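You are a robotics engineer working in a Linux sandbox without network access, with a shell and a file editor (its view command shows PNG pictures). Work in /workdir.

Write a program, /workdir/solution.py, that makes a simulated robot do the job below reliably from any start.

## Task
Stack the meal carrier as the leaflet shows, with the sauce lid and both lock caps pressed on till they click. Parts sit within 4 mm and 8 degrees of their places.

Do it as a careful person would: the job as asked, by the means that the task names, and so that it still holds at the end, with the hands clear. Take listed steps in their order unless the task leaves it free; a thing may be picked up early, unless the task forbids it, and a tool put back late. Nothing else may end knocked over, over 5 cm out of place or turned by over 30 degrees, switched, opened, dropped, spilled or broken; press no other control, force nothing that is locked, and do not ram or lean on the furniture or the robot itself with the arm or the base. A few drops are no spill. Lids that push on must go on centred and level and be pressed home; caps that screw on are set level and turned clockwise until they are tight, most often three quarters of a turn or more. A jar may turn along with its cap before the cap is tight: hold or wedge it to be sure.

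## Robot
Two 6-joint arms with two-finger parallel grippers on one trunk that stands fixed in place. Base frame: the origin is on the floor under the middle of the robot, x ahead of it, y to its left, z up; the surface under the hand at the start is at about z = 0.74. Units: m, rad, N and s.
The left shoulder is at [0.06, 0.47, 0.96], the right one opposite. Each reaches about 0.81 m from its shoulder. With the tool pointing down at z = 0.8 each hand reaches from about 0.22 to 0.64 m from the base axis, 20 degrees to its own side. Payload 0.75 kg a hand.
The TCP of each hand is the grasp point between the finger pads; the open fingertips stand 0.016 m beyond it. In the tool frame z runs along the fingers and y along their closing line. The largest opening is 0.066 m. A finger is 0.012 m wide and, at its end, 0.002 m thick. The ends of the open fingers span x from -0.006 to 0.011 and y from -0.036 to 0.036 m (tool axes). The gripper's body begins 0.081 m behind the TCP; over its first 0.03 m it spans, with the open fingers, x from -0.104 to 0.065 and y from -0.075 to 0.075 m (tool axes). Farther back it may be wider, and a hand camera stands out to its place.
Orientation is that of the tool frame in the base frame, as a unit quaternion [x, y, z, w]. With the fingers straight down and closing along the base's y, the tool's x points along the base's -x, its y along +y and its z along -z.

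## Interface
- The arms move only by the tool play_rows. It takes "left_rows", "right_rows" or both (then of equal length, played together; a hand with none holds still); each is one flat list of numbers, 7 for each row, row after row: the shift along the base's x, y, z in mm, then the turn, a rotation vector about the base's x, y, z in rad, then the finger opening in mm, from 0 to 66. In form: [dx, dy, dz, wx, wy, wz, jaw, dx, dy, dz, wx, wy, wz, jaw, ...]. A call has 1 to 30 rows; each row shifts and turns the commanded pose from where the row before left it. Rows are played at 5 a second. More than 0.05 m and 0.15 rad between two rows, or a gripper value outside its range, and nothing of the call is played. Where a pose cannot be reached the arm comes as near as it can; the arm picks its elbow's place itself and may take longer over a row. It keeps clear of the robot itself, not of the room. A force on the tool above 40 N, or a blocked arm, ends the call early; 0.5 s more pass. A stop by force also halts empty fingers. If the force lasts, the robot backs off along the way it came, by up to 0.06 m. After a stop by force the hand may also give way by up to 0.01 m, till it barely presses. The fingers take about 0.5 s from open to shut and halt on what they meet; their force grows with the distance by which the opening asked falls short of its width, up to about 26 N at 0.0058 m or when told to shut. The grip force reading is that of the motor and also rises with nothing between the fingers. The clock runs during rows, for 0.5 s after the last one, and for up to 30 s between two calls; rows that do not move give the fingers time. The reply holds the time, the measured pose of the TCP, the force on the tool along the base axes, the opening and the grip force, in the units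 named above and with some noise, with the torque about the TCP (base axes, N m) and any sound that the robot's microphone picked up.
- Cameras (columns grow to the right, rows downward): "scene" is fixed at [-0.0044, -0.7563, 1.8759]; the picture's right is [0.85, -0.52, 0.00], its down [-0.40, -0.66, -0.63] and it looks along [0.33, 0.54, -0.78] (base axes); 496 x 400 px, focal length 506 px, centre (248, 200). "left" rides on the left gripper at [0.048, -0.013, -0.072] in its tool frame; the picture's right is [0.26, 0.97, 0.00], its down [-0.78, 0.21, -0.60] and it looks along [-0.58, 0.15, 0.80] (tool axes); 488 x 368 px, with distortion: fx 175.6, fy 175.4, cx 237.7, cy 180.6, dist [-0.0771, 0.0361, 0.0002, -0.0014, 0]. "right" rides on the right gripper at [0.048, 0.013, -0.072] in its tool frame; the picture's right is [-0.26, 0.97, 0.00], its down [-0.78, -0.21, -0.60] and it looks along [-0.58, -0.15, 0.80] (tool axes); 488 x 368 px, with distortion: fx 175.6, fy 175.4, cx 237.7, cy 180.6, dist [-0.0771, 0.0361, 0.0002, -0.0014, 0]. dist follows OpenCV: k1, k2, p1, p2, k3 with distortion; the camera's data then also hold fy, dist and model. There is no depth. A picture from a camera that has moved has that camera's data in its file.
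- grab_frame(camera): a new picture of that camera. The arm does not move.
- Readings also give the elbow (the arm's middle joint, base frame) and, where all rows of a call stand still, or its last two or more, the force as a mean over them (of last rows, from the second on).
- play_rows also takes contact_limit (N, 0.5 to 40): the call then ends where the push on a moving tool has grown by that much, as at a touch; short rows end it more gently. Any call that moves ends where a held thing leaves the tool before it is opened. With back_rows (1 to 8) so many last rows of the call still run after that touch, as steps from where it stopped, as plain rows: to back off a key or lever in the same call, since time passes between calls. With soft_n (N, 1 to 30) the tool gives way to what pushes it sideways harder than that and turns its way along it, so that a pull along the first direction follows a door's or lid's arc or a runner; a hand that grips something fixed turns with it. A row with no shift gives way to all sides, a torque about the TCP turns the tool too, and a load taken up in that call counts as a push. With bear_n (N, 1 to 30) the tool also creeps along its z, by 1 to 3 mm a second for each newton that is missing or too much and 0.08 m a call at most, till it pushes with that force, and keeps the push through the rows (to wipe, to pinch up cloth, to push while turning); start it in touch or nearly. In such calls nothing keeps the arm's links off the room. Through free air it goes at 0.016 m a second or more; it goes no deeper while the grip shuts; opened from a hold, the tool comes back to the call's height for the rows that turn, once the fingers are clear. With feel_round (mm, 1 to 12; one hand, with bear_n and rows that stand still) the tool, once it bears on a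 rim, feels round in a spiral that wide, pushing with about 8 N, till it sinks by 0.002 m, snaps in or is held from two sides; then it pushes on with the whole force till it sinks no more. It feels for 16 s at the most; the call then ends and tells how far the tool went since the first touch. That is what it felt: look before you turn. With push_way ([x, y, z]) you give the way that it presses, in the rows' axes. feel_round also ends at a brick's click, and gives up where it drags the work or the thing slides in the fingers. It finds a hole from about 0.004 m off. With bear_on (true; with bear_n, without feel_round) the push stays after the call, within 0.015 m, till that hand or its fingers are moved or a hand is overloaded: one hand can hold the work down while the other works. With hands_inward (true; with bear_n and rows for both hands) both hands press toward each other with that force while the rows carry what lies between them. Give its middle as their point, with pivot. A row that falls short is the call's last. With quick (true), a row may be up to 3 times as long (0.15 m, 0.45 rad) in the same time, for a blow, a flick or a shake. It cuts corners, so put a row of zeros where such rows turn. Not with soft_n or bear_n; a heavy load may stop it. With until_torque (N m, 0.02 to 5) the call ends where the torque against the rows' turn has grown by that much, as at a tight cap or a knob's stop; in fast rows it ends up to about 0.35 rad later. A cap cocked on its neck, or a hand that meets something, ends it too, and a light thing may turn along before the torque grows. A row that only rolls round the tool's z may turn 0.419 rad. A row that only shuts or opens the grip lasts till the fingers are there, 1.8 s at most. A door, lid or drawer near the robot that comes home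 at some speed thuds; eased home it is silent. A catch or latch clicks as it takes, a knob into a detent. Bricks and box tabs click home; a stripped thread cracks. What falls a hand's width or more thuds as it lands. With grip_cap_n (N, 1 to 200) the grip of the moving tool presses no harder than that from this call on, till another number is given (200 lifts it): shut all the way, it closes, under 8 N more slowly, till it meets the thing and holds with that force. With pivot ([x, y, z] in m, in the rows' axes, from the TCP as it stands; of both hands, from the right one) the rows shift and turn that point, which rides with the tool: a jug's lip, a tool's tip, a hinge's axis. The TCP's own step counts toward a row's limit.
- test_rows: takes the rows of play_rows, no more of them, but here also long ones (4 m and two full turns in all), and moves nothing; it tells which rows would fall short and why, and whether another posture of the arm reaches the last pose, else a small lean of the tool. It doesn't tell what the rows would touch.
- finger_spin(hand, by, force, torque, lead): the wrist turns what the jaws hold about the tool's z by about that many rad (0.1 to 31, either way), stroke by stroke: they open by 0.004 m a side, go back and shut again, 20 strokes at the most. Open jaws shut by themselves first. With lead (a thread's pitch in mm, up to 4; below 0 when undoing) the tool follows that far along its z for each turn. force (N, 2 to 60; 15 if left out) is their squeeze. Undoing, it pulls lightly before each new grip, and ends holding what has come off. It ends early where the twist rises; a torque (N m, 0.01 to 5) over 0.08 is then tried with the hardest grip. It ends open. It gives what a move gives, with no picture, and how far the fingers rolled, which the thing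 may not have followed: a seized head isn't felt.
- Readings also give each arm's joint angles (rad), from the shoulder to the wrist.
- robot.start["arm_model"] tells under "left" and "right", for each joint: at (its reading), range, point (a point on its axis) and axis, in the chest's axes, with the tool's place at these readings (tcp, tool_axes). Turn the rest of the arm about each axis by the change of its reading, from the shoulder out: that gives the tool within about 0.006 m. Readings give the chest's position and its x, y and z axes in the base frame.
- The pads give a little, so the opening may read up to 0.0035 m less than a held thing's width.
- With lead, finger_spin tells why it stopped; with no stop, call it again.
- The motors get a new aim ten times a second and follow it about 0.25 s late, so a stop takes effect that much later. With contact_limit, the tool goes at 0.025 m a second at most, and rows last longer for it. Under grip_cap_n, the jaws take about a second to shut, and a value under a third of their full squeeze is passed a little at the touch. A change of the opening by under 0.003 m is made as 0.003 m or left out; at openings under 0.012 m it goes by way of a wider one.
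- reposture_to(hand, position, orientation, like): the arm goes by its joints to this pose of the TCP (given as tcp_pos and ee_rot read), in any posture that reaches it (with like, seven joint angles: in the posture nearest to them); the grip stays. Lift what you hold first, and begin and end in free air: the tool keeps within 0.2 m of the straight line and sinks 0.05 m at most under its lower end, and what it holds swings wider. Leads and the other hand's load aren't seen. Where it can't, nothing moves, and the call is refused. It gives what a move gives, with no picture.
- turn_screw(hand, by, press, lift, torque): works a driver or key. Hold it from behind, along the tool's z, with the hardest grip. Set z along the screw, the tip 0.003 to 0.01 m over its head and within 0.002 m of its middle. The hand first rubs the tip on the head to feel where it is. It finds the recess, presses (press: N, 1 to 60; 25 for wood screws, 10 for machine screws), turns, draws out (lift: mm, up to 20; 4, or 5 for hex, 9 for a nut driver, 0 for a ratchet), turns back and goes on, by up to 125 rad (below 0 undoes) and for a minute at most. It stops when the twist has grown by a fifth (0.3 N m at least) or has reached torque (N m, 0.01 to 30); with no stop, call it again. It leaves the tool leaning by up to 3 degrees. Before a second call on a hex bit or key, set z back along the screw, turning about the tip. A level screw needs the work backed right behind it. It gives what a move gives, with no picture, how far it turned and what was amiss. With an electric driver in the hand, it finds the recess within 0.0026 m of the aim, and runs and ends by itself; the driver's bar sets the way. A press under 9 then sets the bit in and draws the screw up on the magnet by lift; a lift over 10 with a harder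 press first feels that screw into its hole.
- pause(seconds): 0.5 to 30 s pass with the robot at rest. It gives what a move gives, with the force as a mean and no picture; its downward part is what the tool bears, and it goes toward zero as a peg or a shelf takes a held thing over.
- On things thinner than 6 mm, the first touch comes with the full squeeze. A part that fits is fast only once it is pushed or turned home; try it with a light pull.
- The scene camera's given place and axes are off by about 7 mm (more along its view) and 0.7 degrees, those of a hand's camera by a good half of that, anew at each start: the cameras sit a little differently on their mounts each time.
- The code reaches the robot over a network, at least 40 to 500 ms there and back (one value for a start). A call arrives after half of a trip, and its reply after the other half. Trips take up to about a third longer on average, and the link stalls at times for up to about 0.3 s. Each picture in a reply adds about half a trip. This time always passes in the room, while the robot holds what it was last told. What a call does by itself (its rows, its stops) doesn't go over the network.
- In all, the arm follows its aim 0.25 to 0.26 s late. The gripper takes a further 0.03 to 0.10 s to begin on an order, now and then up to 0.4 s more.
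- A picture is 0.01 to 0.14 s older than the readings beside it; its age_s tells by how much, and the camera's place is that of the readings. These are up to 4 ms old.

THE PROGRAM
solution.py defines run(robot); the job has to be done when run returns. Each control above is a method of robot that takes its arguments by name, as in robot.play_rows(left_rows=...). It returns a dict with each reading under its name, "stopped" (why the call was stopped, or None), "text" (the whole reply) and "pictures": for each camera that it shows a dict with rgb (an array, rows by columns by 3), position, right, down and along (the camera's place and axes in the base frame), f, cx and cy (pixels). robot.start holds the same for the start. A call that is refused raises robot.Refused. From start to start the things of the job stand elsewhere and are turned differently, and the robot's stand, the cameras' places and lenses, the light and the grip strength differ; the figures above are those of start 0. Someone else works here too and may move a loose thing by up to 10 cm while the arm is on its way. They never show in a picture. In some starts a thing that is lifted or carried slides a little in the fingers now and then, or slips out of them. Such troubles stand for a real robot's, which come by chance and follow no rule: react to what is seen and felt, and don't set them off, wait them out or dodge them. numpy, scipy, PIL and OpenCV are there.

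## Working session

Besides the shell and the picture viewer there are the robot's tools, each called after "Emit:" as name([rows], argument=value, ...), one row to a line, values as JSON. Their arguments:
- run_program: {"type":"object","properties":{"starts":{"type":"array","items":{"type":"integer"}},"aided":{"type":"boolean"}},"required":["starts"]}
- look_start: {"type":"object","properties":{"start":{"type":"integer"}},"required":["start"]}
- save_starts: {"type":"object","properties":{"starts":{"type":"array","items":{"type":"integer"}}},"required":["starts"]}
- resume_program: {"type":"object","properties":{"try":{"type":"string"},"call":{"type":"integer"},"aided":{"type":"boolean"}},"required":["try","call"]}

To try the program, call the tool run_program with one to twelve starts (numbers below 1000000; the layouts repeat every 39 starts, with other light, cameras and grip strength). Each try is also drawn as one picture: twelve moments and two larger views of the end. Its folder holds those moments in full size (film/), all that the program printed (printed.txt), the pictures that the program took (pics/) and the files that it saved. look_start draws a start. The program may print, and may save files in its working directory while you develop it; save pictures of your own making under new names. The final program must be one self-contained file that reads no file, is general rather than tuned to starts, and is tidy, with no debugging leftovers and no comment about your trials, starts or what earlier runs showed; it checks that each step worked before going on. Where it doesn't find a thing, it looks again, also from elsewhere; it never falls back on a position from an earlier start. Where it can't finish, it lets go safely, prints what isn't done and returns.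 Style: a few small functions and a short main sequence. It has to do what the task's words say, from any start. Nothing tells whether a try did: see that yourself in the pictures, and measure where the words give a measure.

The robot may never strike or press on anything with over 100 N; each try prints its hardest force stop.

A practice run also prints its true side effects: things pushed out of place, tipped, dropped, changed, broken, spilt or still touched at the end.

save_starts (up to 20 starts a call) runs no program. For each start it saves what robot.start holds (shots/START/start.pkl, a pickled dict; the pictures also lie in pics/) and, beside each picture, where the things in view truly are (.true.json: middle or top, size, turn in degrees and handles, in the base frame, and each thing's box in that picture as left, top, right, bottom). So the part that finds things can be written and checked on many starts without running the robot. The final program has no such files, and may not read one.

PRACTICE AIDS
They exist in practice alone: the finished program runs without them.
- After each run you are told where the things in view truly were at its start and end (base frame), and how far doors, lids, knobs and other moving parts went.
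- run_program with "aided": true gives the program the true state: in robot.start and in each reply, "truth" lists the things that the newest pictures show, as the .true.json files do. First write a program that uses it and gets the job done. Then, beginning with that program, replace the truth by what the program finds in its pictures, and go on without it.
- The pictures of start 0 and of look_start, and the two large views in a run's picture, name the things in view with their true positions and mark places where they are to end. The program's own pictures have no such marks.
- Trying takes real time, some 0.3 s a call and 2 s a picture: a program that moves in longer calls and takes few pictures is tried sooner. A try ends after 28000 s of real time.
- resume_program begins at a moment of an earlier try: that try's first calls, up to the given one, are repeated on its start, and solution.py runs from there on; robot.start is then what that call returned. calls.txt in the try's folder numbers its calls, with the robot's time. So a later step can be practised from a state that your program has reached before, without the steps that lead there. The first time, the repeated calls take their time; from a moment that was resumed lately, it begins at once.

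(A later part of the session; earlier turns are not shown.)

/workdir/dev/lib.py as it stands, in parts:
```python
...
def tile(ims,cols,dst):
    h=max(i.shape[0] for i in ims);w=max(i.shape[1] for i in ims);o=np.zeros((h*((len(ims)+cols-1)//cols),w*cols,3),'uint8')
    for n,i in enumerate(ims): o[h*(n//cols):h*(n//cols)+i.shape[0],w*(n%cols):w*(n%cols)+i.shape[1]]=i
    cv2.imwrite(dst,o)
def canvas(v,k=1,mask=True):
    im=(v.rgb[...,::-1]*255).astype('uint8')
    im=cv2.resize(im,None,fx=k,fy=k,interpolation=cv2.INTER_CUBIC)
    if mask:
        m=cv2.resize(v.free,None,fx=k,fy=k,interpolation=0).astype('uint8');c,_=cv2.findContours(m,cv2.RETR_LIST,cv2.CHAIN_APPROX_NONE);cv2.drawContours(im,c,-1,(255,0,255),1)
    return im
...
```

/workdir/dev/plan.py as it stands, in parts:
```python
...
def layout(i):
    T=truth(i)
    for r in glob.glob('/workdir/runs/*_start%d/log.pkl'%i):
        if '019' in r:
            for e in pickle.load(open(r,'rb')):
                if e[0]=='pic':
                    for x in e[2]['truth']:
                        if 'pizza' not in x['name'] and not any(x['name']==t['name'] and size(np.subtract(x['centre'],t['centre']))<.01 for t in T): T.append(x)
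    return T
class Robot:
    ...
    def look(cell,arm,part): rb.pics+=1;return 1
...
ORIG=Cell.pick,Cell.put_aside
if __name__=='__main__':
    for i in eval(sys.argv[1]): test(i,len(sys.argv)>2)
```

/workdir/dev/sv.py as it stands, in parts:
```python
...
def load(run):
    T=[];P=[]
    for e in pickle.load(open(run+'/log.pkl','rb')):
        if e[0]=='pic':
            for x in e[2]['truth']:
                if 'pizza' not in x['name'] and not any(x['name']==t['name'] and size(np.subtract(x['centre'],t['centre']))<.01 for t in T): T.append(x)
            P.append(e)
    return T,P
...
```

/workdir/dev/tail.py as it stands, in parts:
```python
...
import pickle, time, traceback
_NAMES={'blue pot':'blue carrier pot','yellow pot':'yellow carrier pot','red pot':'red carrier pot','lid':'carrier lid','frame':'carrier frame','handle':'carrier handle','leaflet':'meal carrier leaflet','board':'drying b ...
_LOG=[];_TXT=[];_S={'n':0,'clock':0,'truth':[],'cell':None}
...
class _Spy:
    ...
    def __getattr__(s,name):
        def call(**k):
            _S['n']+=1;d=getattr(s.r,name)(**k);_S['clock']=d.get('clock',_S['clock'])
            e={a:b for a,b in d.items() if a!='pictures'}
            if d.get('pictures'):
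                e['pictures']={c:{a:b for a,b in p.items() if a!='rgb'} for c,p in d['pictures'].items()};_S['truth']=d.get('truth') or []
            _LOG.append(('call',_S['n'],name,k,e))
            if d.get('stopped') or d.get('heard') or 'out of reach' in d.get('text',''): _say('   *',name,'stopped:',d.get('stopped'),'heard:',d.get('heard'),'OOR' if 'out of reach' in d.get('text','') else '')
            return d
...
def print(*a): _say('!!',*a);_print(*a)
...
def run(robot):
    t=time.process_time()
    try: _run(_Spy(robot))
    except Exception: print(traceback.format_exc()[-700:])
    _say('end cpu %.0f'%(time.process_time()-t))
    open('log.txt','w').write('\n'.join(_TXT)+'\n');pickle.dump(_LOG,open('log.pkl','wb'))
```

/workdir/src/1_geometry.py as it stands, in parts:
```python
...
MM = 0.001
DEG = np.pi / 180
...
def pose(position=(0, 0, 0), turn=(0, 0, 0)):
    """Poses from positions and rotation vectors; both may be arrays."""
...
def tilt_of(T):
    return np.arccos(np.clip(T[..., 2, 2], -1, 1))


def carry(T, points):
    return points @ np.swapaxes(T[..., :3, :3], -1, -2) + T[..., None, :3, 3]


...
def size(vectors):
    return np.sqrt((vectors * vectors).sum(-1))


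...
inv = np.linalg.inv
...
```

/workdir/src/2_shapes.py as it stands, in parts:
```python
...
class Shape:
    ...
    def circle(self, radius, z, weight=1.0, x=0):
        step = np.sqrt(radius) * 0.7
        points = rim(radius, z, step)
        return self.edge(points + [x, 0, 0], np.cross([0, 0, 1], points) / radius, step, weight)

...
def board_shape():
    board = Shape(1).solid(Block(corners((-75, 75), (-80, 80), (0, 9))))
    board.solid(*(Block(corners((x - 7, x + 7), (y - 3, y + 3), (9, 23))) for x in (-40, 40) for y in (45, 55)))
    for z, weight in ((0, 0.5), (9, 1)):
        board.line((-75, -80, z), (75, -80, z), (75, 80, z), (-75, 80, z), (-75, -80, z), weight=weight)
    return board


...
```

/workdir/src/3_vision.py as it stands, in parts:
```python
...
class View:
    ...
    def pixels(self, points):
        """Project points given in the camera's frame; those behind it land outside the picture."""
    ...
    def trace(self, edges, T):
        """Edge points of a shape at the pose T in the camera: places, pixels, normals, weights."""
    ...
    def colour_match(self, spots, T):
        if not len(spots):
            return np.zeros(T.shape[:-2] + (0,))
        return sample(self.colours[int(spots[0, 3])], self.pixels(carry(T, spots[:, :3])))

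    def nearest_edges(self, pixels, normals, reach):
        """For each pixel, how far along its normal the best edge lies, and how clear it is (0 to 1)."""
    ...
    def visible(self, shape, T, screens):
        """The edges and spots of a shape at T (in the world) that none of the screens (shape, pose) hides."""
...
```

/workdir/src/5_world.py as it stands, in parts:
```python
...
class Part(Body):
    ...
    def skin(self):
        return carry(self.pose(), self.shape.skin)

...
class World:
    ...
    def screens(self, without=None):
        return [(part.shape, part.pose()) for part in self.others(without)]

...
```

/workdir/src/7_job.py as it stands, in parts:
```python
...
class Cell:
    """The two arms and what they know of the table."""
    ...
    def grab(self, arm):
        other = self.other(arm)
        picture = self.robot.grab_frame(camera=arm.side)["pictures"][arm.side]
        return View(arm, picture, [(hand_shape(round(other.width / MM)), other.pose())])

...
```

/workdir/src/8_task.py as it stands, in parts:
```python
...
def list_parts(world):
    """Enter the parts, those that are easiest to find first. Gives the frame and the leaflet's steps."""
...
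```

```bash
cd /workdir; cut -c1-215 runs/020_start0/log.txt | grep -v search | head -150; cat v/plan_a.txt
```

```text
  38   68.5 survey leaflet [763 53 740] | blue pot [326 230 740] | yellow pot [534 216 740] | red pot [519 417 740] | lid [319 -273 740] | lid [307 -129 740] | lid [575 -155 740] | frame [532 15 740] | board [555 -3
  38   68.5 aside handle
  38   68.5 pick handle left tilt 0
  40  102.4   look l q0.48 w155 moved [-0.9 1.8 -0.3] handle err[-4.2 -3.5 -0.2] y-0.7 t0/0 true[364 36] foot740
  42  107.0   look l q0.56 w95 moved [0.2 -0.3 0.2] handle err[-4.0 -3.8 -0.0] y-0.7 t0/0 true[364 36] foot740
  48  115.3   home [0.5 0.4 1.3] [-0.4 -0.3 -0.1]
  49  117.1   width 15.0
  53  128.2   press 1 [-1.6 -0.2 0.5] [-0.0 0.1 -0.1]
  53  128.2   release
  56  131.6   look l q0.51 w146 moved [2.3 1.3 0.1] handle err[-2.1 -3.3 0.1] y-0.7 t0/0 true[391 348] foot740
  56  131.6 pick frame left tilt 60
  58  136.2   look l unseen moved [0.0 -0.0 -0.0] frame err[-2.8 -6.2 -0.4] y0.3 t0/0 true[535 21] foot740
  58  136.2 !! frame: it is not where it was
  58  136.2 find frame
  62  148.2 pick frame left tilt 60
  64  155.8   look l q0.72 w88 moved [-0.1 -0.9 0.1] frame err[-3.0 -6.5 -0.3] y0.6 t0/0 true[535 21] foot740
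  66  160.4   look l unseen moved [-0.1 0.1 0.0] frame err[-3.1 -6.4 -0.3] y0.6 t0/0 true[535 21] foot740
  68  163.8   home [-0.4 0.0 -0.7] [0.1 0.8 -0.5]
  69  165.8   width 1.5
  77  177.9   release
  79  181.3 find frame
  83  189.4 STACK blue pot
  83  189.4 pick blue pot left tilt 25
  85  194.5   look l q0.37 w157 moved [-0.3 0.7 0.1] blue pot err[-2.6 -3.4 0.5] y0.1 t0/0 true[328 234] foot740 | unseen frame err[-3.4 -4.6 -0.4] y-0.3 t0/0 true[332 14] foot740
  87  198.9   look l q0.54 w96 moved [0.0 -0.3 0.1] blue pot err[-2.5 -3.7 0.6] y0.0 t0/0 true[328 234] foot740 | unseen frame err[-3.4 -4.6 -0.4] y-0.3 t0/0 true[332 14] foot740
  89  202.1   home [0.6 0.2 0.3] [-0.5 -0.4 -0.1]
  90  203.8   width 3.0
  93  210.5   look l q0.37 w127 moved [0.5 1.9 0.7] blue pot err[-2.9 -6.2 1.9] y-0.5 t2/1 true[333 18] foot938 | unseen frame err[-3.4 -4.6 -0.4] y-0.3 t0/0 true[332 14] foot740
  97  219.8   look l q0.46 w124 moved [0.4 0.7 0.9] blue pot err[-1.7 -5.5 2.9] y-0.7 t1/1 true[331 17] foot906 | unseen frame err[-3.4 -4.6 -0.4] y-0.3 t0/0 true[332 14] foot740
  98  219.8   look r q0.46 w284 moved [-0.7 0.4 -1.1] blue pot err[-2.5 -5.1 1.8] y-0.6 t1/1 true[331 17] foot906 | q0.60 frame err[-3.3 -5.4 -0.4] y0.4 t0/0 true[332 14] foot740
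 104  229.1   home [0.2 -0.3 -0.0] [0.3 0.1 0.0]
 106  233.7   press 2 [-1.1 -1.1 0.7] [-0.2 0.8 0.3]
 107  233.7   look l q0.47 w121 moved [0.2 -0.4 0.8] blue pot err[-3.4 -5.8 2.9] y-0.1 t0/1 true[333 15] foot878 | q0.35 frame err[-3.7 -4.9 -0.4] y0.3 t0/0 true[332 14] foot740
 108  233.7   look r q0.43 w270 moved [-0.1 -0.6 -1.0] blue pot err[-2.7 -6.3 1.9] y-0.0 t1/1 true[332 15] foot877 | q0.53 frame err[-4.1 -5.4 -0.5] y0.5 t0/0 true[332 14] foot740
 110  243.8   press 2 [-1.4 0.5 -1.8] [0.1 0.5 0.5]
 111  246.1   press 0 [-0.9 1.3 -2.0] [0.4 0.2 0.4]
 111  246.1   release
 114  249.4   look l q0.49 w173 moved [0.4 -1.4 -0.5] blue pot err[-4.1 -5.8 -0.1] y0.4 t1/0 true[332 13] foot745 | q0.51 frame err[-4.1 -5.4 -0.5] y0.4 t0/0 true[332 14] foot740
 115  249.4   look r q0.47 w156 moved [0.0 0.3 0.3] blue pot err[-3.9 -5.6 0.2] y0.3 t1/0 true[332 13] foot745 | q0.50 frame err[-4.0 -5.6 -0.6] y0.5 t0/0 true[332 14] foot740
 115  249.4 STACK divider
 115  249.4 pick divider right tilt 15
 118  257.6   look r q0.50 w58 moved [0.3 -0.4 0.0] divider err[-5.1 -9.6 -0.3] y-0.6 t0/0 true[604 -316] foot749 | unseen blue pot err[-4.0 -5.6 0.2] y0.3 t1/0 true[332 13] foot745
 120  262.3   look r q0.40 w63 moved [0.0 -0.1 0.0] divider err[-5.0 -9.7 -0.2] y-0.6 t0/0 true[604 -316] foot749 | unseen blue pot err[-4.0 -5.6 0.2] y0.3 t1/0 true[332 13] foot745
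 121  264.4   home [0.8 -0.6 0.3] [-0.5 0.3 0.0]
 122  266.0   width 2.0
 125  274.3   look r q0.66 w29 moved [-1.8 1.8 -1.4] divider err[-3.7 -4.9 0.2] y-0.4 t0/1 true[330 11] foot942 | q0.29 blue pot err[-3.9 -5.9 0.2] y-0.0 t1/0 true[332 13] foot745
 129  287.9   look r q0.55 w29 moved [0.2 -0.6 -0.6] divider err[-3.7 -5.9 -0.6] y-0.3 t1/1 true[334 15] foot807 | q0.25 blue pot err[-3.6 -6.3 0.3] y0.5 t1/0 true[332 13] foot745
 130  287.9   look l q0.51 w57 moved [0.0 -0.1 1.5] divider err[-3.8 -6.2 1.0] y-0.4 t1/1 true[334 15] foot807 | q0.53 blue pot err[-3.5 -6.6 0.5] y-0.5 t0/0 true[332 13] foot745
 137  298.5   home [-0.6 -0.1 0.9] [0.7 -0.5 0.0]
 139  303.4   press 2 [-1.0 0.2 -0.3] [0.2 0.2 0.0]
 140  303.4   look r q0.67 w20 moved [-0.2 -0.0 -0.5] divider err[-3.7 -5.9 -0.1] y-0.5 t0/0 true[333 12] foot779 | q0.35 blue pot err[-3.7 -6.5 0.8] y-0.1 t0/0 true[332 13] foot745
 141  303.4   look l q0.54 w42 moved [0.4 -0.5 0.9] divider err[-3.3 -6.5 0.8] y-0.6 t0/0 true[333 12] foot779 | q0.46 blue pot err[-3.1 -7.1 1.2] y-0.4 t0/0 true[332 13] foot745
 143  309.3   press 2 [-0.0 -0.5 0.0] [0.0 -0.1 -0.2]
 144  311.7   press 0 [-0.4 -0.8 -0.2] [-0.1 -0.0 -0.0]
 144  311.7   release
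 147  315.2   look r q0.68 w37 moved [0.3 0.2 0.1] divider err[-3.8 -8.0 0.9] y-0.3 t0/0 true[333 14] foot748 | q0.36 blue pot err[-3.1 -7.0 1.3] y-0.4 t0/0 true[332 13] foot745
 148  315.2   look l q0.64 w35 moved [0.2 0.4 -0.1] divider err[-3.6 -7.7 0.8] y-0.3 t0/0 true[333 14] foot748 | q0.47 blue pot err[-3.0 -6.6 1.3] y-0.5 t0/0 true[332 13] foot745
 148  315.2 STACK lid
 148  315.2 pick lid right tilt 25
 151  325.8   look r q0.58 w170 moved [-0.4 -0.1 0.2] lid err[-5.9 -6.8 0.1] y0.0 t0/0 true[325 -267] foot740 | unseen blue pot err[-3.0 -6.6 1.3] y-0.5 t0/0 true[332 13] foot745
 153  330.4   look r q0.48 w158 moved [-0.2 0.2 0.0] lid err[-6.2 -6.6 0.1] y0.0 t0/0 true[325 -267] foot740 | unseen blue pot err[-3.0 -6.6 1.3] y-0.5 t0/0 true[332 13] foot745
 155  333.7   home [0.5 -0.3 0.9] [0.1 -0.6 0.1]
 156  335.4   width 17.5
 159  341.5   look r q0.35 w113 moved [-0.1 0.0 1.3] lid err[-2.7 -6.6 0.9] y0.0 t1/1 true[330 9] foot940 | unseen blue pot err[-2.9 -6.4 1.3] y-0.4 t0/0 true[332 13] foot745
 163  355.1   look r q0.31 w113 moved [-0.4 0.5 0.1] lid err[-3.5 -6.4 0.7] y0.0 t1/1 true[331 15] foot804 | q0.51 blue pot err[-3.1 -5.8 1.2] y-0.5 t0/0 true[332 13] foot745
 164  355.1   look l q0.21 w167 moved [-0.1 -0.0 -0.1] lid err[-3.6 -6.4 1.6] y0.0 t1/1 true[331 15] foot804 | q0.54 blue pot err[-3.3 -5.9 1.3] y-0.5 t0/0 true[332 13] foot745
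 167  360.4   home [0.3 0.0 1.2] [-0.1 0.0 -0.0]
 169  365.4   press 2 [-0.3 -0.8 -3.5] [-0.3 0.0 -0.3]
 170  365.4   look r q0.31 w113 moved [0.2 0.3 0.2] lid err[-3.8 -6.7 0.6] y0.0 t0/4 true[333 15] foot785 | q0.48 blue pot err[-4.2 -5.6 1.6] y-0.1 t0/0 true[333 13] foot745
 171  365.4   look l q0.21 w159 moved [0.1 0.0 0.1] lid err[-3.7 -6.7 0.7] y0.0 t0/4 true[333 15] foot785 | q0.52 blue pot err[-4.0 -5.7 1.6] y-0.2 t0/0 true[333 13] foot745
 172  369.2   press 0 [-0.6 -0.6 -0.9] [0.1 0.0 -0.1]
 172  369.2   release
 175  372.6   look r q0.51 w167 moved [0.3 0.7 -0.7] lid err[-3.7 -5.9 0.6] y0.0 t0/0 true[333 14] foot786 | q0.44 blue pot err[-3.9 -5.6 1.8] y-0.1 t0/0 true[333 13] foot745
 176  372.6   look l q0.55 w183 moved [0.3 -0.0 0.5] lid err[-3.4 -6.0 1.1] y0.0 t0/0 true[333 14] foot786 | q0.53 blue pot err[-3.9 -5.5 1.8] y-0.2 t0/0 true[333 13] foot745
 176  372.6 STACK yellow pot
 176  372.6 pick yellow pot left tilt 0
 179  384.8   look l q0.58 w244 moved [-0.6 0.6 -0.0] yellow pot err[-1.4 -6.0 0.5] y-1.0 t0/0 true[535 222] foot740 | unseen frame err[-3.2 -6.0 0.2] y-0.2 t0/0 true[332 14] foot740
 181  389.6   look l q0.60 w184 moved [0.0 -0.0 0.2] yellow pot err[-1.4 -6.0 0.7] y-1.0 t0/0 true[535 222] foot740 | unseen frame err[-3.2 -6.0 0.2] y-0.2 t0/0 true[332 14] foot740
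 181  389.6   home [-0.3 -0.5 -0.9] [0.0 0.2 -0.3]
 182  391.9   width 2.2
 185  398.1   look l q0.45 w151 moved [-2.5 -0.1 -1.1] yellow pot err[-2.6 -5.7 1.4] y-1.5 t1/1 true[325 13] foot937 | q0.57 frame err[-3.5 -5.7 0.2] y-0.2 t0/0 true[332 14] foot740
 189  408.1   look l q0.45 w153 moved [-0.0 0.1 -0.2] yellow pot err[-3.5 -6.0 2.5] y-1.3 t0/0 true[331 16] foot909 | q0.68 frame err[-3.2 -5.8 0.2] y-0.4 t0/0 true[332 14] foot740
 190  408.1   look r q0.51 w266 moved [0.1 -0.0 -0.9] yellow pot err[-3.4 -6.2 2.6] y-0.9 t0/0 true[331 16] foot907 | q0.61 frame err[-3.3 -6.3 0.3] y0.1 t0/0 true[332 14] foot740
 192  412.3   home [0.1 0.4 0.3] [0.6 0.2 0.1]
 194  417.3   press 2 [0.2 -1.3 2.3] [-0.4 -0.1 -0.2]
 195  417.3   look l q0.47 w153 moved [-0.1 -0.4 0.6] yellow pot err[-3.5 -6.0 1.1] y-1.0 t1/0 true[332 15] foot879 | q0.68 frame err[-2.9 -6.1 0.2] y-0.3 t0/0 true[332 14] foot740
 196  417.3   look r q0.46 w284 moved [0.1 0.2 0.4] yellow pot err[-3.5 -5.8 1.5] y-0.6 t0/0 true[332 15] foot879 | q0.63 frame err[-2.9 -6.3 0.3] y-0.1 t0/0 true[332 14] foot740
 198  425.5   press 2 [0.4 -0.3 -0.6] [-0.2 -0.1 0.1]
 199  427.8   press 0 [-0.2 -0.3 -0.9] [-0.3 0.0 -0.1]
 199  427.8   release
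 202  431.1   look l q0.31 w235 moved [0.0 0.2 -0.1] yellow pot err[-3.9 -6.1 1.1] y-0.1 t0/0 true[333 14] foot802 | q0.60 frame err[-2.8 -6.1 0.2] y-0.1 t0/0 true[332 14] foot740
 203  431.1   look r q0.54 w229 moved [0.2 -0.0 -0.1] yellow pot err[-3.9 -6.3 1.0] y0.1 t1/0 true[333 14] foot802 | q0.58 frame err[-2.9 -6.1 0.3] y-0.1 t0/0 true[332 14] foot740
 203  431.1 STACK sauce tub
 203  431.1 pick sauce tub right tilt 0
 206  443.6   look r q0.78 w103 moved [0.9 1.3 -0.0] sauce tub err[-6.4 -7.3 0.1] y0.0 t0/0 true[318 -412] foot740 | unseen yellow pot err[-3.9 -6.4 1.0] y0.1 t1/0 true[333 14] foot802
 208  448.5   look r q0.56 w111 moved [-0.1 0.2 -0.0] sauce tub err[-6.4 -7.1 0.1] y0.0 t0/0 true[318 -412] foot740 | unseen yellow pot err[-3.8 -6.4 1.0] y0.1 t1/0 true[333 14] foot802
 211  453.0   home [-0.6 0.4 1.3] [0.1 0.1 0.3]
 212  454.7   width 38.5
 215  460.4   look r q0.57 w70 moved [-2.5 2.7 1.8] sauce tub err[-3.1 -6.5 0.6] y0.0 t3/2 true[328 18] foot943 | q0.53 yellow pot err[-3.7 -6.1 0.8] y0.1 t0/0 true[333 14] foot802
 219  474.4   look r q0.68 w73 moved [-0.7 -0.1 -1.8] sauce tub err[-3.5 -6.4 0.4] y0.0 t1/0 true[334 13] foot817 | q0.43 yellow pot err[-3.3 -6.3 1.0] y0.0 t0/0 true[333 14] foot802
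 220  474.4   look l q0.14 w35 moved [-0.2 -0.1 0.0] sauce tub err[-3.7 -6.5 0.4] y0.0 t1/0 true[334 13] foot817 | q0.44 yellow pot err[-3.6 -6.5 1.0] y-0.2 t0/0 true[333 14] foot802
 227  485.1   home [0.3 0.2 -1.9] [-0.1 0.1 0.1]
 229  489.6   press 2 [1.0 1.9 0.4] [0.2 -0.1 -0.1]
 230  489.6   look r q0.64 w73 moved [0.3 0.0 0.0] sauce tub err[-3.3 -6.4 -0.7] y0.0 t0/1 true[332 12] foot805 | q0.37 yellow pot err[-3.1 -6.3 1.0] y-0.3 t0/0 true[332 13] foot802
 231  489.6   look l q0.16 w23 moved [-0.1 0.0 0.1] sauce tub err[-3.4 -6.4 -0.6] y0.0 t0/1 true[332 12] foot805 | q0.43 yellow pot err[-3.2 -6.2 1.1] y-0.5 t0/0 true[332 13] foot802
 232  493.3   press 0 [0.0 -0.2 0.6] [-0.0 -0.2 -0.0]
 232  493.3   release
 235  496.7   look r q0.87 w104 moved [0.2 0.1 -1.3] sauce tub err[-3.0 -7.1 -0.6] y0.0 t1/0 true[332 14] foot805 | q0.56 yellow pot err[-3.2 -6.2 1.0] y-0.4 t0/0 true[332 13] foot802
 236  496.7   look l q0.58 w75 moved [-0.2 0.2 1.1] sauce tub err[-3.3 -6.9 0.4] y0.0 t1/0 true[332 14] foot805 | q0.46 yellow pot err[-3.1 -6.1 1.0] y-0.4 t0/0 true[332 13] foot802
 236  496.7 STACK sauce lid
 236  496.7 pick sauce lid right tilt 0
 239  507.9   look r q0.55 w65 moved [-0.8 -0.6 -0.1] sauce lid err[-4.6 -8.3 -0.6] y0.0 t0/0 true[538 -293] foot749 | unseen sauce tub err[-3.3 -6.9 0.4] y0.0 t1/0 true[332 14] foot805
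 241  512.2   look r q0.68 w67 moved [0.4 -0.1 -0.1] sauce lid err[-4.2 -8.4 -0.7] y0.0 t0/0 true[538 -293] foot749 | unseen sauce tub err[-3.3 -6.9 0.4] y0.0 t1/0 true[332 14] foot805
 243  515.5   home [0.3 -0.4 0.1] [-0.2 0.0 -0.1]
 244  517.2   width 46.0
 247  522.8   look r q0.77 w50 moved [-1.6 0.6 0.5] sauce lid err[-3.4 -6.3 0.1] y0.0 t1/1 true[330 13] foot944 | q0.74 sauce tub err[-3.4 -6.4 0.4] y0.0 t1/0 true[332 14] foot805
 251  534.9   look r q0.64 w49 moved [-0.2 -0.1 -0.9] sauce lid err[-3.2 -5.6 -0.8] y0.0 t1/0 true[333 13] foot836 | q0.71 sauce tub err[-3.4 -6.3 0.6] y0.0 t1/0 true[332 14] foot805
 252  534.9   look l q0.61 w65 moved [-0.3 -0.3 1.2] sauce lid err[-3.5 -5.8 0.4] y0.0 t1/0 true[333 13] foot836 | unseen sauce tub err[-3.4 -6.2 0.8] y0.0 t1/0 true[332 14] foot805
 259  545.5   home [0.2 0.5 -1.8] [0.9 -0.6 0.0]
 261  549.2   press 2 [0.1 0.6 -0.3] [0.1 0.3 -0.1]
 262  549.2   look r q0.63 w50 moved [0.3 0.1 -0.1] sauce lid err[-4.0 -5.9 0.1] y0.0 t0/0 true[333 13] foot828 | q0.79 sauce tub err[-4.1 -5.1 0.9] y0.0 t1/0 true[333 13] foot805
 263  549.2   look l q0.49 w53 moved [-0.5 0.1 0.6] sauce lid err[-4.5 -5.8 0.6] y0.0 t0/0 true[333 13] foot828 | unseen sauce tub err[-4.5 -4.8 1.1] y0.0 t1/0 true[333 13] foot805
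 264  553.0    * play_rows stopped: None heard: snap 
 264  553.0   press 7 [-0.4 -0.1 1.0] [0.2 0.2 -0.0]
 265  555.4   press 0 [-0.5 -0.4 0.6] [0.1 0.2 -0.0]
 265  555.4   release
 268  558.7   look r q0.56 w64 moved [0.5 0.3 -1.1] sauce lid err[-4.1 -5.6 0.0] y0.0 t1/0 true[333 14] foot827 | unseen sauce tub err[-4.4 -5.8 0.9] y0.0 t1/0 true[333 14] foot805
 269  558.7   look l q0.60 w55 moved [-0.4 -0.2 0.9] sauce lid err[-4.4 -5.7 0.9] y0.0 t1/0 true[333 14] foot827 | unseen sauce tub err[-4.4 -5.7 1.0] y0.0 t1/0 true[333 14] foot805
 269  558.7 STACK lid
 269  558.7 pick lid right tilt 25
 272  568.6   look r q0.51 w173 moved [-0.2 0.4 0.1] lid err[-5.3 -6.3 0.3] y0.0 t0/0 true[312 -123] foot740 | unseen yellow pot err[-4.5 -5.5 1.3] y-0.5 t0/0 true[333 13] foot802
 274  573.1   look r q0.50 w158 moved [-0.4 0.0 0.1] lid err[-5.7 -6.3 0.3] y0.0 t0/0 true[312 -123] foot740 | unseen yellow pot err[-4.5 -5.5 1.3] y-0.5 t0/0 true[333 13] foot802
 276  576.3   home [-0.1 -0.4 0.3] [-0.2 -0.3 0.2]
 277  578.2   width 17.5
 280  584.3   look r q0.34 w117 moved [0.3 -0.1 0.5] lid err[-3.6 -6.4 -0.8] y0.0 t1/3 true[329 13] foot939 | unseen yellow pot err[-4.3 -5.3 1.3] y-0.4 t0/0 true[333 13] foot802
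 284  595.7   look r q0.37 w117 moved [-0.4 0.8 1.1] lid err[-3.7 -5.3 0.8] y0.0 t1/3 true[329 14] foot860 | q0.46 yellow pot err[-3.9 -5.4 1.3] y-0.4 t0/0 true[333 13] foot802
 285  595.7   look l q0.39 w153 moved [0.1 -0.3 0.3] lid err[-3.6 -5.7 1.1] y0.0 t2/3 true[329 14] foot860 | q0.47 yellow pot err[-3.8 -5.1 1.2] y-0.9 t0/0 true[333 13] foot802
 291  605.2   home [0.2 0.4 -0.4] [-0.4 -0.1 0.0]
 293  609.8   press 2 [-0.5 -1.1 -1.3] [0.1 0.5 -0.3]
 294  609.8   look r q0.40 w118 moved [0.2 -0.9 -0.2] lid err[-3.1 -7.2 1.0] y0.0 t2/2 true[333 15] foot843 | q0.55 yellow pot err[-3.9 -6.9 1.4] y-0.3 t0/0 true[333 15] foot802
 295  609.8   look l q0.34 w160 moved [-0.2 0.5 0.1] lid err[-3.3 -6.8 1.1] y0.0 t2/1 true[333 15] foot843 | q0.42 yellow pot err[-4.3 -6.3 1.5] y-0.5 t0/0 true[333 15] foot802
 296  613.6   press 0 [-0.9 -0.6 -0.6] [-0.3 0.2 -0.2]
 296  613.6   release
 299  617.0   look r q0.50 w168 moved [0.5 1.0 -0.7] lid err[-4.6 -6.5 0.4] y0.0 t2/0 true[334 16] foot843 | q0.46 yellow pot err[-4.2 -6.1 1.5] y-0.5 t0/0 true[333 15] foot802
 300  617.0   look l q0.50 w180 moved [0.0 0.3 0.9] lid err[-4.6 -6.0 1.3] y0.0 t1/0 true[334 16] foot843 | q0.41 yellow pot err[-4.2 -5.9 1.7] y-0.4 t0/0 true[333 15] foot802
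 300  617.0 STACK red pot
 300  617.0 pick red pot left tilt 0
 303  627.7   look l q0.28 w175 moved [0.0 0.0 0.0] red pot err[1.0 -4.8 0.2] y-0.8 t0/0 true[518 421] foot740 | unseen frame err[-3.3 -5.2 0.9] y-0.2 t0/0 true[332 14] foot740
 303  627.7 !! red pot: it is not where it was
 303  627.7 find red pot
1 ( han:l0 ) ( sl:r0 ) fra:l60 pot:l25 div:r15 lid:r25 pot:l0 st:r0 sl:r0 lid:r25 pot:l0 lid:r15 han:l15 ( ( ( ( sim 534 pics 98 cpu 30
3 ( lid:r15 ) ( lid:r15 ) ( han:l0 ) fra:l60 pot:l25 div:r15 lid:r25 pot:l0 st:r0 ( ( ( ( sim 334 pics 56 cpu 20
5 ( pot:l0 ) ( han:l15 ) ( cap:l15 ) fra:r45 pot:l12 div:r15 lid:r25 pot:l0 st:r0 sl:r0 lid:r25 pot:l0 lid:r15 han:l15 cap:l0 cap:r15 sim 640 pics 119 cpu 40
7 ( pot:l0 ) ( han:l15 ) fra:r45 pot:l12 div:r15 lid:r0 pot:l0 ( st:r15 ) st:r0 sl:r0 lid:r0 pot:l0 lid:r15 han:l15 cap:r15 cap:r25 sim 631 pics 119 cpu 40
9 ( han:r0 ) fra:l45 pot:l25 div:r15 lid:r25 pot:l0 ( ( ( ( sim 245 pics 41 cpu 19
11 ( han:l0 ) ( st:l15 ) fra:l60 pot:l25 div:r15 lid:r25 pot:l0 st:l0 sl:r0 lid:r25 pot:l0 lid:r15 han:l15 cap:r35 cap:r25 sim 607 pics 116 cpu 29
13 ( han:l15 ) fra:r60 pot:l25 div:r17~7 lid:r25 pot:l12 st:r0 ( ( ( ( sim 288 pics 50 cpu 19
15 ( han:l45 ) fra:r60 pot:l12 div:r15 lid:r0 pot:l12 st:r0 ( sl:r45 ) sl:r0 lid:r0 pot:l0 lid:r15 han:l15 cap:r35 cap:r15 sim 614 pics 116 cpu 36
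17 ( han:l0 ) fra:r60 pot:l25 div:r15 lid:r25 pot:l0 ( st:r35 ) st:r0 ( sl:r25 ) sl:r0 lid:r25 pot:l0 lid:r15 han:l15 cap:r15 ( ( ( ( sim 586 pics 110 cpu 37
19 ( pot:l0 ) ( han:r0 ) ( cap:r0 ) fra:r45 pot:l12 div:r15 lid:r0 pot:l0 ( st:r25 ) st:r0 sl:r0 lid:r0 pot:l0 lid:r15 han:r25 cap:r15 cap:r15 sim 656 pics 122 cpu 35
21 ( pot:l0 ) ( han:l15 ) fra:r45 pot:l25 div:r15 lid:r0 pot:l0 st:r0 sl:r0 lid:r0 pot:l0 lid:r15 han:l15 cap:r15 cap:r15 sim 608 pics 116 cpu 34
23 ( lid:r0 ) ( han:l0 ) fra:l60 pot:l25 div:r15 lid:r25 pot:l0 st:r0 ( sl:r35 ) sl:r0 lid:r25 pot:l0 lid:r15 han:l15 cap:r25 cap:r25 sim 653 pics 119 cpu 26
25 pot:l25 div:r15 lid:r25 pot:l0 ( ( ( ( sim 190 pics 36 cpu 18
27 ( han:l0 ) fra:r45 pot:l12 div:r26~21 lid:r0 pot:l12 st:r0 sl:r0 lid:r45 pot:l0 lid:r15 han:l15 cap:r15 cap:r25 sim 564 pics 113 cpu 35
29 ( pot:l0 ) fra:l45 pot:l25 div:r15 lid:r25 pot:l12 st:r0 ( sl:r15 ) sl:r0 lid:r25 pot:l0 lid:r15 han:r35 cap:r15 cap:r25 sim 594 pics 116 cpu 37
31 ( han:l0 ) ( st:l0 ) fra:r45 pot:l12 div:r15 lid:r25 pot:l0 st:l0 ( sl:r15 ) sl:r0 lid:r25 pot:l0 lid:r15 han:l15 ( ( ( ( sim 561 pics 101 cpu 36
33 ( lid:r0 ) ( han:l0 ) fra:l45 pot:l25 div:r15 lid:r25 pot:l0 ( st:l35 ) st:l0 ( sl:r35 ) sl:r0 lid:r25 pot:l0 lid:r15 han:l15 cap:r0 cap:r25 sim 646 pics 122 cpu 34
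35 ( han:l0 ) fra:r45 pot:l12 div:r15 lid:r25 pot:l12 st:r0 ( sl:r25 ) sl:r0 lid:r25 pot:l0 lid:r15 han:l15 cap:r15 ( ( ( ( sim 564 pics 107 cpu 38
37 ( han:l15 ) fra:r45 pot:l12 div:r15 lid:r25 pot:l12 ( st:r35 ) st:r0 sl:r0 lid:r25 pot:l0 lid:r15 han:l15 cap:r25 cap:r15 sim 604 pics 116 cpu 33
```

```bash
cd /workdir; cat > dev/lg.sh <<'EOF'
#!/bin/sh
# lg.sh run from to
awk -v a=$2 -v b=$3 '$1>=a && $1<=b' /workdir/runs/$1/log.txt | sed -e 's/ | unseen.*//' -e 's/moved \[[^]]*\] //' -e 's/  */ /g' -e 's/play_rows stopped: //' | cut -c1-${4:-170}
EOF
chmod +x dev/lg.sh; dev/lg.sh 020_start0 303 400 | head -12; echo; dev/lg.sh 020_start7 39 400; echo;  dev/lg.sh 020_start11 39 400 | grep -B9 -A7 '!!'
```

```text
 303 627.7 look l q0.28 w175 red pot err[1.0 -4.8 0.2] y-0.8 t0/0 true[518 421] foot740
 303 627.7 !! red pot: it is not where it was
 303 627.7 find red pot
 307 638.4 search red pot 0.48 [519 416 740]
 307 638.4 STACK red pot
 307 638.4 pick red pot left tilt 0
 309 643.1 look l q0.32 w168 red pot err[1.8 -5.2 0.2] y-0.2 t0/0 true[518 421] foot740
 309 643.1 !! red pot: it is not where it was
 309 643.1 find red pot
 313 653.9 search red pot 0.48 [519 416 740]
 313 653.9 STACK red pot
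 313 653.9 pick red pot left tilt 0

 40 93.8 look l q0.36 w125 blue pot err[2.1 -1.4 0.5] y0.1 t0/0 true[337 145] foot740
 42 97.9 look l q0.49 w61 blue pot err[2.3 -1.7 0.5] y0.1 t0/0 true[337 145] foot740
 42 97.9 home [0.1 0.9 -0.1] [-0.3 -0.4 0.5]
 43 99.8 width 1.9
 47 110.0 press 1 [-0.1 1.1 0.3] [0.1 0.2 0.1]
 47 110.0 release
 48 111.5 * None heard: thud, thud 
 50 113.0 look l q0.12 w135 blue pot err[0.9 0.0 740.4] y-5.0 t0/0 true[483 500] foot0
 50 113.0 aside handle
 50 113.0 pick handle left tilt 15
 52 119.4 look l q0.64 w93 handle err[1.5 -0.7 0.0] y0.1 t0/0 true[357 -77] foot740
 54 123.4 look l q0.68 w66 handle err[1.8 -0.8 0.1] y0.1 t1/0 true[357 -77] foot740
 57 127.2 home [-0.5 -0.4 -0.9] [-0.0 -0.1 -0.1]
 58 128.8 width 17.0
 62 139.7 press 1 [-0.7 -0.3 -0.7] [0.3 0.1 -0.1]
 62 139.7 release
 65 142.7 look l q0.65 w102 handle err[4.0 -1.0 0.0] y-0.4 t0/0 true[326 208] foot740
 65 142.7 pick frame right tilt 45
 68 153.1 look r unseen frame err[3.1 -1.4 -0.5] y0.0 t0/0 true[547 -54] foot740
 68 153.1 !! frame: it is not where it was
 68 153.1 find frame
 72 160.6 search frame 0.54 [550 -55 740]
 72 160.6 pick frame right tilt 45
 74 168.5 look r unseen frame err[3.4 -1.5 -0.5] y-0.1 t0/0 true[547 -54] foot740
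 74 168.5 !! frame: it is not where it was
 74 168.5 find frame
 79 181.6 search frame 0.62 [551 -56 740]
 79 181.6 pick frame right tilt 45
 82 191.2 look r unseen frame err[2.4 -0.5 -0.5] y-0.2 t0/0 true[547 -54] foot740
 82 191.2 !! frame: it is not where it was
 82 191.2 find frame
 86 198.7 search frame 0.55 [550 -55 740]
 86 198.7 pick frame right tilt 45
 88 205.9 look r unseen frame err[3.6 -1.2 -0.5] y-0.2 t0/0 true[547 -54] foot740
 88 205.9 !! frame: it is not where it was
 88 205.9 !! Not done: it is not where it was
 88 205.9 end cpu 89

 113 241.9 look r q0.38 w261 blue pot err[-4.3 -4.3 2.0] y0.2 t1/1 true[330 10] foot878 | q0.40 frame err[-4.1 -4.0 -0.2] y1.4 t0/0 true[330 9] foot740
 115 251.6 press 2 [0.0 -0.0 -1.8] [0.2 0.4 0.7]
 116 253.8 press 0 [0.2 0.5 -2.1] [0.3 0.3 0.6]
 116 253.8 release
 119 257.0 look l q0.58 w180 blue pot err[-3.8 -3.5 1.5] y-0.2 t0/0 true[330 8] foot745 | q0.32 frame err[-4.0 -4.0 -0.2] y0.4 t0/0 true[330 9] foot740
 120 257.0 look r q0.34 w178 blue pot err[-3.7 -3.5 1.5] y-0.2 t0/0 true[330 8] foot745 | q0.37 frame err[-3.8 -4.1 -0.2] y0.5 t0/0 true[330 9] foot740
 120 257.0 STACK divider
 120 257.0 pick divider right tilt 15
 123 266.8 look r q0.35 w46 divider err[-1.9 -5.0 -0.2] y-0.0 t0/0 true[585 -260] foot749
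 123 266.8 !! divider: it is not where it was
 123 266.8 find divider
 127 277.7 search divider 0.40 [583 -266 749]
 127 277.7 STACK divider
 127 277.7 pick divider right tilt 15
 129 284.5 look r q0.37 w56 divider err[-2.3 -5.8 0.0] y-0.5 t0/0 true[585 -260] foot749
 131 288.9 look r q0.42 w62 divider err[-2.2 -5.1 0.0] y-0.3 t0/0 true[585 -260] foot749
 132 290.6 home [-0.4 -0.5 0.1] [0.0 0.1 0.3]
--
 214 448.9 press 0 [0.1 -0.4 -0.6] [-0.1 -0.1 -0.0]
 214 448.9 release
 217 452.1 look l q0.24 w180 yellow pot err[-3.4 -4.9 1.5] y0.0 t1/0 true[330 9] foot802 | q0.26 frame err[-3.4 -5.0 0.6] y0.0 t1/0 true[330 9] foot740
 218 452.1 look r q0.46 w195 yellow pot err[-3.9 -5.4 0.9] y0.1 t0/0 true[330 9] foot802 | q0.48 frame err[-3.4 -5.0 0.6] y0.2 t1/0 true[330 9] foot740
 218 452.1 STACK sauce tub
 218 452.1 pick sauce tub left tilt 0
 221 460.6 look l q0.81 w103 sauce tub err[-3.3 -1.9 -0.1] y0.0 t0/0 true[469 209] foot740
 223 464.9 look l q0.01 w111 sauce tub err[-72.3 -1.9 -0.1] y0.0 t0/0 true[538 209] foot740
 224 466.6 home [0.1 0.7 -1.2] [-0.2 -0.2 0.0]
 227 471.7 !! sauce tub: the fingers missed it
 227 471.7 find sauce tub
 231 479.6 search sauce tub 0.50 [535 205 740]
 231 479.6 STACK sauce tub
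 231 479.6 pick sauce tub left tilt 0
 233 488.0 look l q0.81 w104 sauce tub err[-3.6 -2.1 0.0] y0.0 t0/0 true[538 209] foot740
 235 492.3 look l q0.64 w112 sauce tub err[-3.6 -2.0 -0.2] y0.0 t0/0 true[538 209] foot740
 237 495.2 home [0.0 -0.5 2.3] [-0.2 -0.2 -0.1]
--
 260 535.2 pick sauce lid right tilt 15
 263 545.4 look r q0.51 w64 sauce lid err[-2.7 -6.0 -3.7] y0.0 t15/20 true[485 -339] foot738
 265 550.1 look r q0.30 w66 sauce lid err[-2.7 -5.9 -3.6] y0.0 t15/20 true[485 -339] foot738
 272 559.2 home [-2.6 -1.0 -2.3] [-0.1 0.2 -0.7]
 273 560.8 width 44.3
 276 569.1 look r q0.20 w48 sauce lid err[-2.0 -1.0 -6.8] y0.0 t1/23 true[331 5] foot939 | q0.48 sauce tub err[-3.1 -4.5 0.1] y0.0 t1/0 true[331 9] foot805
 280 580.5 look r q0.22 w48 sauce lid err[-0.8 -0.6 -7.4] y0.0 t1/22 true[330 4] foot835
 281 580.5 look l q0.24 w65 sauce lid err[-1.2 -0.9 -7.5] y0.0 t1/22 true[330 4] foot835 | q0.45 sauce tub err[-3.5 -5.6 0.8] y0.0 t1/0 true[331 9] foot805
 288 590.1 * stopped in row 2 (right hand): the held thing left the tool; the commanded pose is now the measured one heard: None 
 288 590.1 !! sauce lid: it slipped out of the fingers
 290 593.5 find sauce lid
 295 604.7 search sauce lid 0.01 [319 69 740]
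 330 665.2 search sauce lid 0.04 [546 -637 740]
 330 665.2 !! Not done: it is nowhere to be seen
 330 665.2 end cpu 120
```

```bash
cd /workdir; dev/lg.sh 020_start23 39 500 | grep -B7 -A7 '!!' | head -40;  dev/lg.sh 020_start23 385 500 
```

```text
 40 100.8 look r q0.51 w171 lid err[-0.7 -3.1 0.2] y0.0 t0/0 true[350 -75] foot740
 42 105.2 look r q0.03 w164 lid err[23.3 4.9 -14.8] y0.0 t0/18 true[326 -83] foot734
 47 112.2 * stopped in row 2 (right hand): the force on the tool passed its limit at 40 N (the readings are from after the stop); the commanded pose is now the measured o
 49 114.7 home [-5.9 -2.1 -10.4] [-1.7 1.2 0.4]
 52 119.8 !! lid: the fingers missed it
 52 119.8 find lid
 56 128.9 search lid 0.57 [302 -109 740]
 56 128.9 aside lid
 56 128.9 pick lid right tilt 0
 58 133.3 look r q0.57 w177 lid err[-0.2 -1.9 0.1] y0.0 t0/0 true[302 -106] foot740
 60 138.2 look r q0.52 w165 lid err[-0.3 -1.7 0.1] y0.0 t0/0 true[302 -106] foot740
 61 140.1 home [0.3 0.3 -0.0] [0.1 -0.2 -0.0]
--
 419 830.9 STACK handle
 419 830.9 pick handle left tilt 15
 422 839.8 look l q0.48 w158 handle err[-0.4 -1.0 -0.0] y-0.3 t0/0 true[331 186] foot740 | q0.52 frame err[0.2 -1.7 1.0] y0.6 t0/0 true[326 -4] foot740
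 424 844.4 look l q0.46 w159 handle err[-1.0 -0.9 0.0] y-0.2 t0/0 true[331 186] foot740
 425 846.3 home [-0.5 0.8 -0.8] [-0.2 -0.2 0.4]
 426 847.9 width 16.8
 429 856.1 look l q0.61 w97 handle err[1.7 -0.5 0.5] y-1.1 t3/4 true[325 -6] foot957
 429 856.1 !! her
 429 856.1 end cpu 126
 387 774.4 look l q0.62 w154 red pot err[-0.4 -2.7 1.7] y0.5 t0/0 true[326 -3] foot859
 388 774.4 look r q0.36 w269 red pot err[-0.4 -2.6 1.4] y0.6 t1/0 true[326 -3] foot859 | q0.52 frame err[-1.1 -2.4 0.8] y0.6 t0/0 true[326 -4] foot740
 388 774.4 STACK lid
 388 774.4 pick lid right tilt 25
 391 783.8 look r q0.56 w163 lid err[0.5 -3.2 -0.1] y0.0 t0/0 true[563 -85] foot740
 393 788.1 look r q0.49 w148 lid err[0.4 -3.6 -0.1] y0.0 t0/0 true[563 -85] foot740
 394 789.9 home [-0.6 -0.6 -0.6] [-0.3 0.3 0.2]
 395 791.6 width 17.5
 398 800.4 look r q0.19 w115 lid err[0.1 -2.8 1.5] y0.0 t1/1 true[324 -4] foot943 | q0.51 red pot err[-0.8 -2.0 1.3] y0.6 t1/0 true[326 -3] foot859
 402 809.4 look r q0.22 w115 lid err[0.2 -3.2 0.8] y0.0 t1/1 true[324 -2] foot919 | q0.31 red pot err[-0.6 -2.1 1.3] y0.4 t1/0 true[326 -3] foot859
 403 809.4 look l q0.18 w154 lid err[1.0 -2.2 0.8] y0.0 t1/1 true[324 -3] foot919 | q0.57 red pot err[0.4 -3.2 1.6] y-0.7 t1/0 true[326 -3] foot859
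 410 819.6 home [0.4 -1.0 0.0] [0.2 -0.1 -0.1]
 412 823.8 press 2 [-0.2 1.1 0.5] [0.3 0.2 0.0]
 413 823.8 look r q0.20 w115 lid err[0.7 -3.3 0.3] y0.0 t1/0 true[326 -4] foot900 | q0.38 red pot err[0.4 -2.1 1.6] y-0.2 t0/0 true[326 -4] foot859
 414 823.8 look l q0.19 w152 lid err[0.9 -3.4 0.7] y0.0 t1/0 true[326 -4] foot900 | q0.51 red pot err[0.4 -2.3 2.0] y-0.3 t0/0 true[326 -4] foot859
 415 827.6 press 0 [-0.0 0.4 -0.7] [0.0 0.4 -0.3]
 415 827.6 release
 418 830.9 look r q0.57 w174 lid err[0.0 -1.9 0.9] y0.0 t1/0 true[326 -4] foot900 | q0.51 red pot err[0.3 -2.2 2.1] y-0.2 t0/0 true[326 -4] foot859
 419 830.9 look l q0.55 w184 lid err[-0.2 -2.1 1.6] y0.0 t0/0 true[326 -4] foot900 | q0.46 red pot err[0.4 -2.4 2.3] y-0.1 t0/0 true[326 -4] foot859
 419 830.9 STACK handle
 419 830.9 pick handle left tilt 15
 422 839.8 look l q0.48 w158 handle err[-0.4 -1.0 -0.0] y-0.3 t0/0 true[331 186] foot740 | q0.52 frame err[0.2 -1.7 1.0] y0.6 t0/0 true[326 -4] foot740
 424 844.4 look l q0.46 w159 handle err[-1.0 -0.9 0.0] y-0.2 t0/0 true[331 186] foot740
 425 846.3 home [-0.5 0.8 -0.8] [-0.2 -0.2 0.4]
 426 847.9 width 16.8
 429 856.1 look l q0.61 w97 handle err[1.7 -0.5 0.5] y-1.1 t3/4 true[325 -6] foot957
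 429 856.1 !! her
 429 856.1 end cpu 126
```

```bash
cd /workdir; cat > dev/dbg.py <<'EOF'
"""restore a logged look and redo it offline"""
from lib import *
NAMES={'blue pot':'blue carrier pot','yellow pot':'yellow carrier pot','red pot':'red carrier pot','lid':'carrier lid','frame':'carrier frame','handle':'carrier handle','leaflet':'meal carrier leaflet','board':'drying board','divider':'pot divider'}
class Run:
    def __init__(s,name):
        s.dir='/workdir/runs/'+name;s.L=pickle.load(open(s.dir+'/log.pkl','rb'))
        s.calls={e[1]:e for e in s.L if e[0]=='call'};s.snaps={e[1]:e for e in s.L if e[0]=='snap'}
        s.start=next(e[4] for e in s.L if e[0]=='call' and 'clock' in e[4])
    def picture(s,n):
        (side,p),=s.calls[n][4]['pictures'].items()
        return side,dict(p,rgb=cv2.imread('%s/pics/%03d_%s.png'%(s.dir,n,side))[...,::-1])
    def grab_frame(s,camera): return {'pictures':{camera:s.picture(s.n)[1]}}
    def restore(s,n):
        s.n=n;_,_,side,ip,(cov,B)=s.snaps[n]
        cell=Cell(s);list_parts(cell.world);bodies=cell.world.belief.bodies;cell.world.belief.cov=cov.copy()
        for b,d in zip(bodies,B):
            for k,v in d.items(): setattr(b,k,(None if v[1] is None else bodies[v[1]]) if isinstance(v,tuple) else v.copy() if isinstance(v,np.ndarray) else v)
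            if getattr(b,'name','')=='board': b.shape=board_shape()
        s.truth=s.calls[n][4].get('truth') or []
        return cell,cell.arms[side=='right'],bodies[ip]
    def err(s,p):
        c=[t for t in s.truth if t['name']==NAMES.get(p.name,p.name)]
        if not c: return None
        X=p.pose();m=carry(X,(p.shape.skin.min(0)+p.shape.skin.max(0))[None]/2)[0];t=min(c,key=lambda t:size(m-t['centre']))
        return ((m-t['centre'])/MM).round(1),round(tilt_of(X)/DEG),t['tilt']
def overlay(cell,view,parts,k=2,mask=False):
    im=canvas(view,k,mask)
    for p in parts:
        T=p.pose();e,sp=view.visible(p.shape,T,cell.world.screens()+view.screens)
        if len(e)<3: continue
        rel=inv(view.pose)@T;_,px,nr,w=view.trace(e,rel);off,cl=view.nearest_edges(px,nr,1.5);sup=cl/(1+(off/.83)**2)**2
        for P,u in zip(px,sup): cv2.circle(im,tuple(int(round(x)) for x in (P+.5)*k-.5),1,(0,255,0) if u>.5 else (0,255,255) if u>.2 else (0,0,255),-1)
        if len(sp):
            for P,u in zip(view.pixels(carry(rel,sp[:,:3])),view.colour_match(sp,rel)): cv2.drawMarker(im,tuple(int(round(x)) for x in (P+.5)*k-.5),(255,255,0) if u>.3 else (255,0,255),0,5)
    return im
def redo(run,n,k=2,crop=True,size_=(480,360)):
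    cell,arm,part=run.restore(n);view=cell.grab(arm);cell.grab=lambda a:view;q=cell.look(arm,part)
    print(run.dir[-10:],n,part.name,q,run.err(part))
    im=overlay(cell,view,[part],k);raw=canvas(view,k,False)
    if crop:
        px=view.pixels(carry(inv(view.pose),part.skin()[::10]))*k;c=((px.min(0)+px.max(0))/2);w,h=size_
        x=int(np.clip(c[0]-w/2,0,im.shape[1]-w));y=int(np.clip(c[1]-h/2,0,im.shape[0]-h));im=im[y:y+h,x:x+w];raw=raw[y:y+h,x:x+w]
    cv2.putText(im,'%s %d'%(run.dir.split('start')[1],n),(4,14),0,.5,(255,255,255),1)
    return raw,im
if __name__=='__main__':
    ims=[]
    for a in sys.argv[1:]:
        r,ns=a.split(':');R=Run(r)
        for n in ns.split(','): ims.append(redo(R,int(n))[1])
    tile(ims,3,'/workdir/v/dbg.png')
EOF
python dev/dbg.py 020_start0:303,164,220 020_start11:123,263,276,281 020_start23:398,403
```

```text
[ WARN:0@0.850] global loadsave.cpp:275 findDecoder imread_('/workdir/runs/020_start0/pics/303_left.png'): can't open/read file: check file path/integrity
Traceback (most recent call last):
  File "/workdir/dev/dbg.py", line 49, in <module>
    for n in ns.split(','): ims.append(redo(R,int(n))[1])
                                       ~~~~^^^^^^^^^^
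  File "/workdir/dev/dbg.py", line 37, in redo
    cell,arm,part=run.restore(n);view=cell.grab(arm);cell.grab=lambda a:view;q=cell.look(arm,part)
                                      ~~~~~~~~~^^^^^
  File "/workdir/src/7_job.py", line 45, in grab
    picture = self.robot.grab_frame(camera=arm.side)["pictures"][arm.side]
              ~~~~~~~~~~~~~~~~~~~~~^^^^^^^^^^^^^^^^^
  File "/workdir/dev/dbg.py", line 12, in grab_frame
    def grab_frame(s,camera): return {'pictures':{camera:s.picture(s.n)[1]}}
                                                         ~~~~~~~~~^^^^^
  File "/workdir/dev/dbg.py", line 11, in picture
    return side,dict(p,rgb=cv2.imread('%s/pics/%03d_%s.png'%(s.dir,n,side))[...,::-1])
                           ~~~~~~~~~~~~~~~~~~~~~~~~~~~~~~~~~~~~~~~~~~~~~~~~^^^^^^^^^^
TypeError: 'NoneType' object is not subscriptable
```

View /workdir/v/dbg.png

```text
The path /workdir/v/dbg.png does not exist. Please provide a valid path.
```

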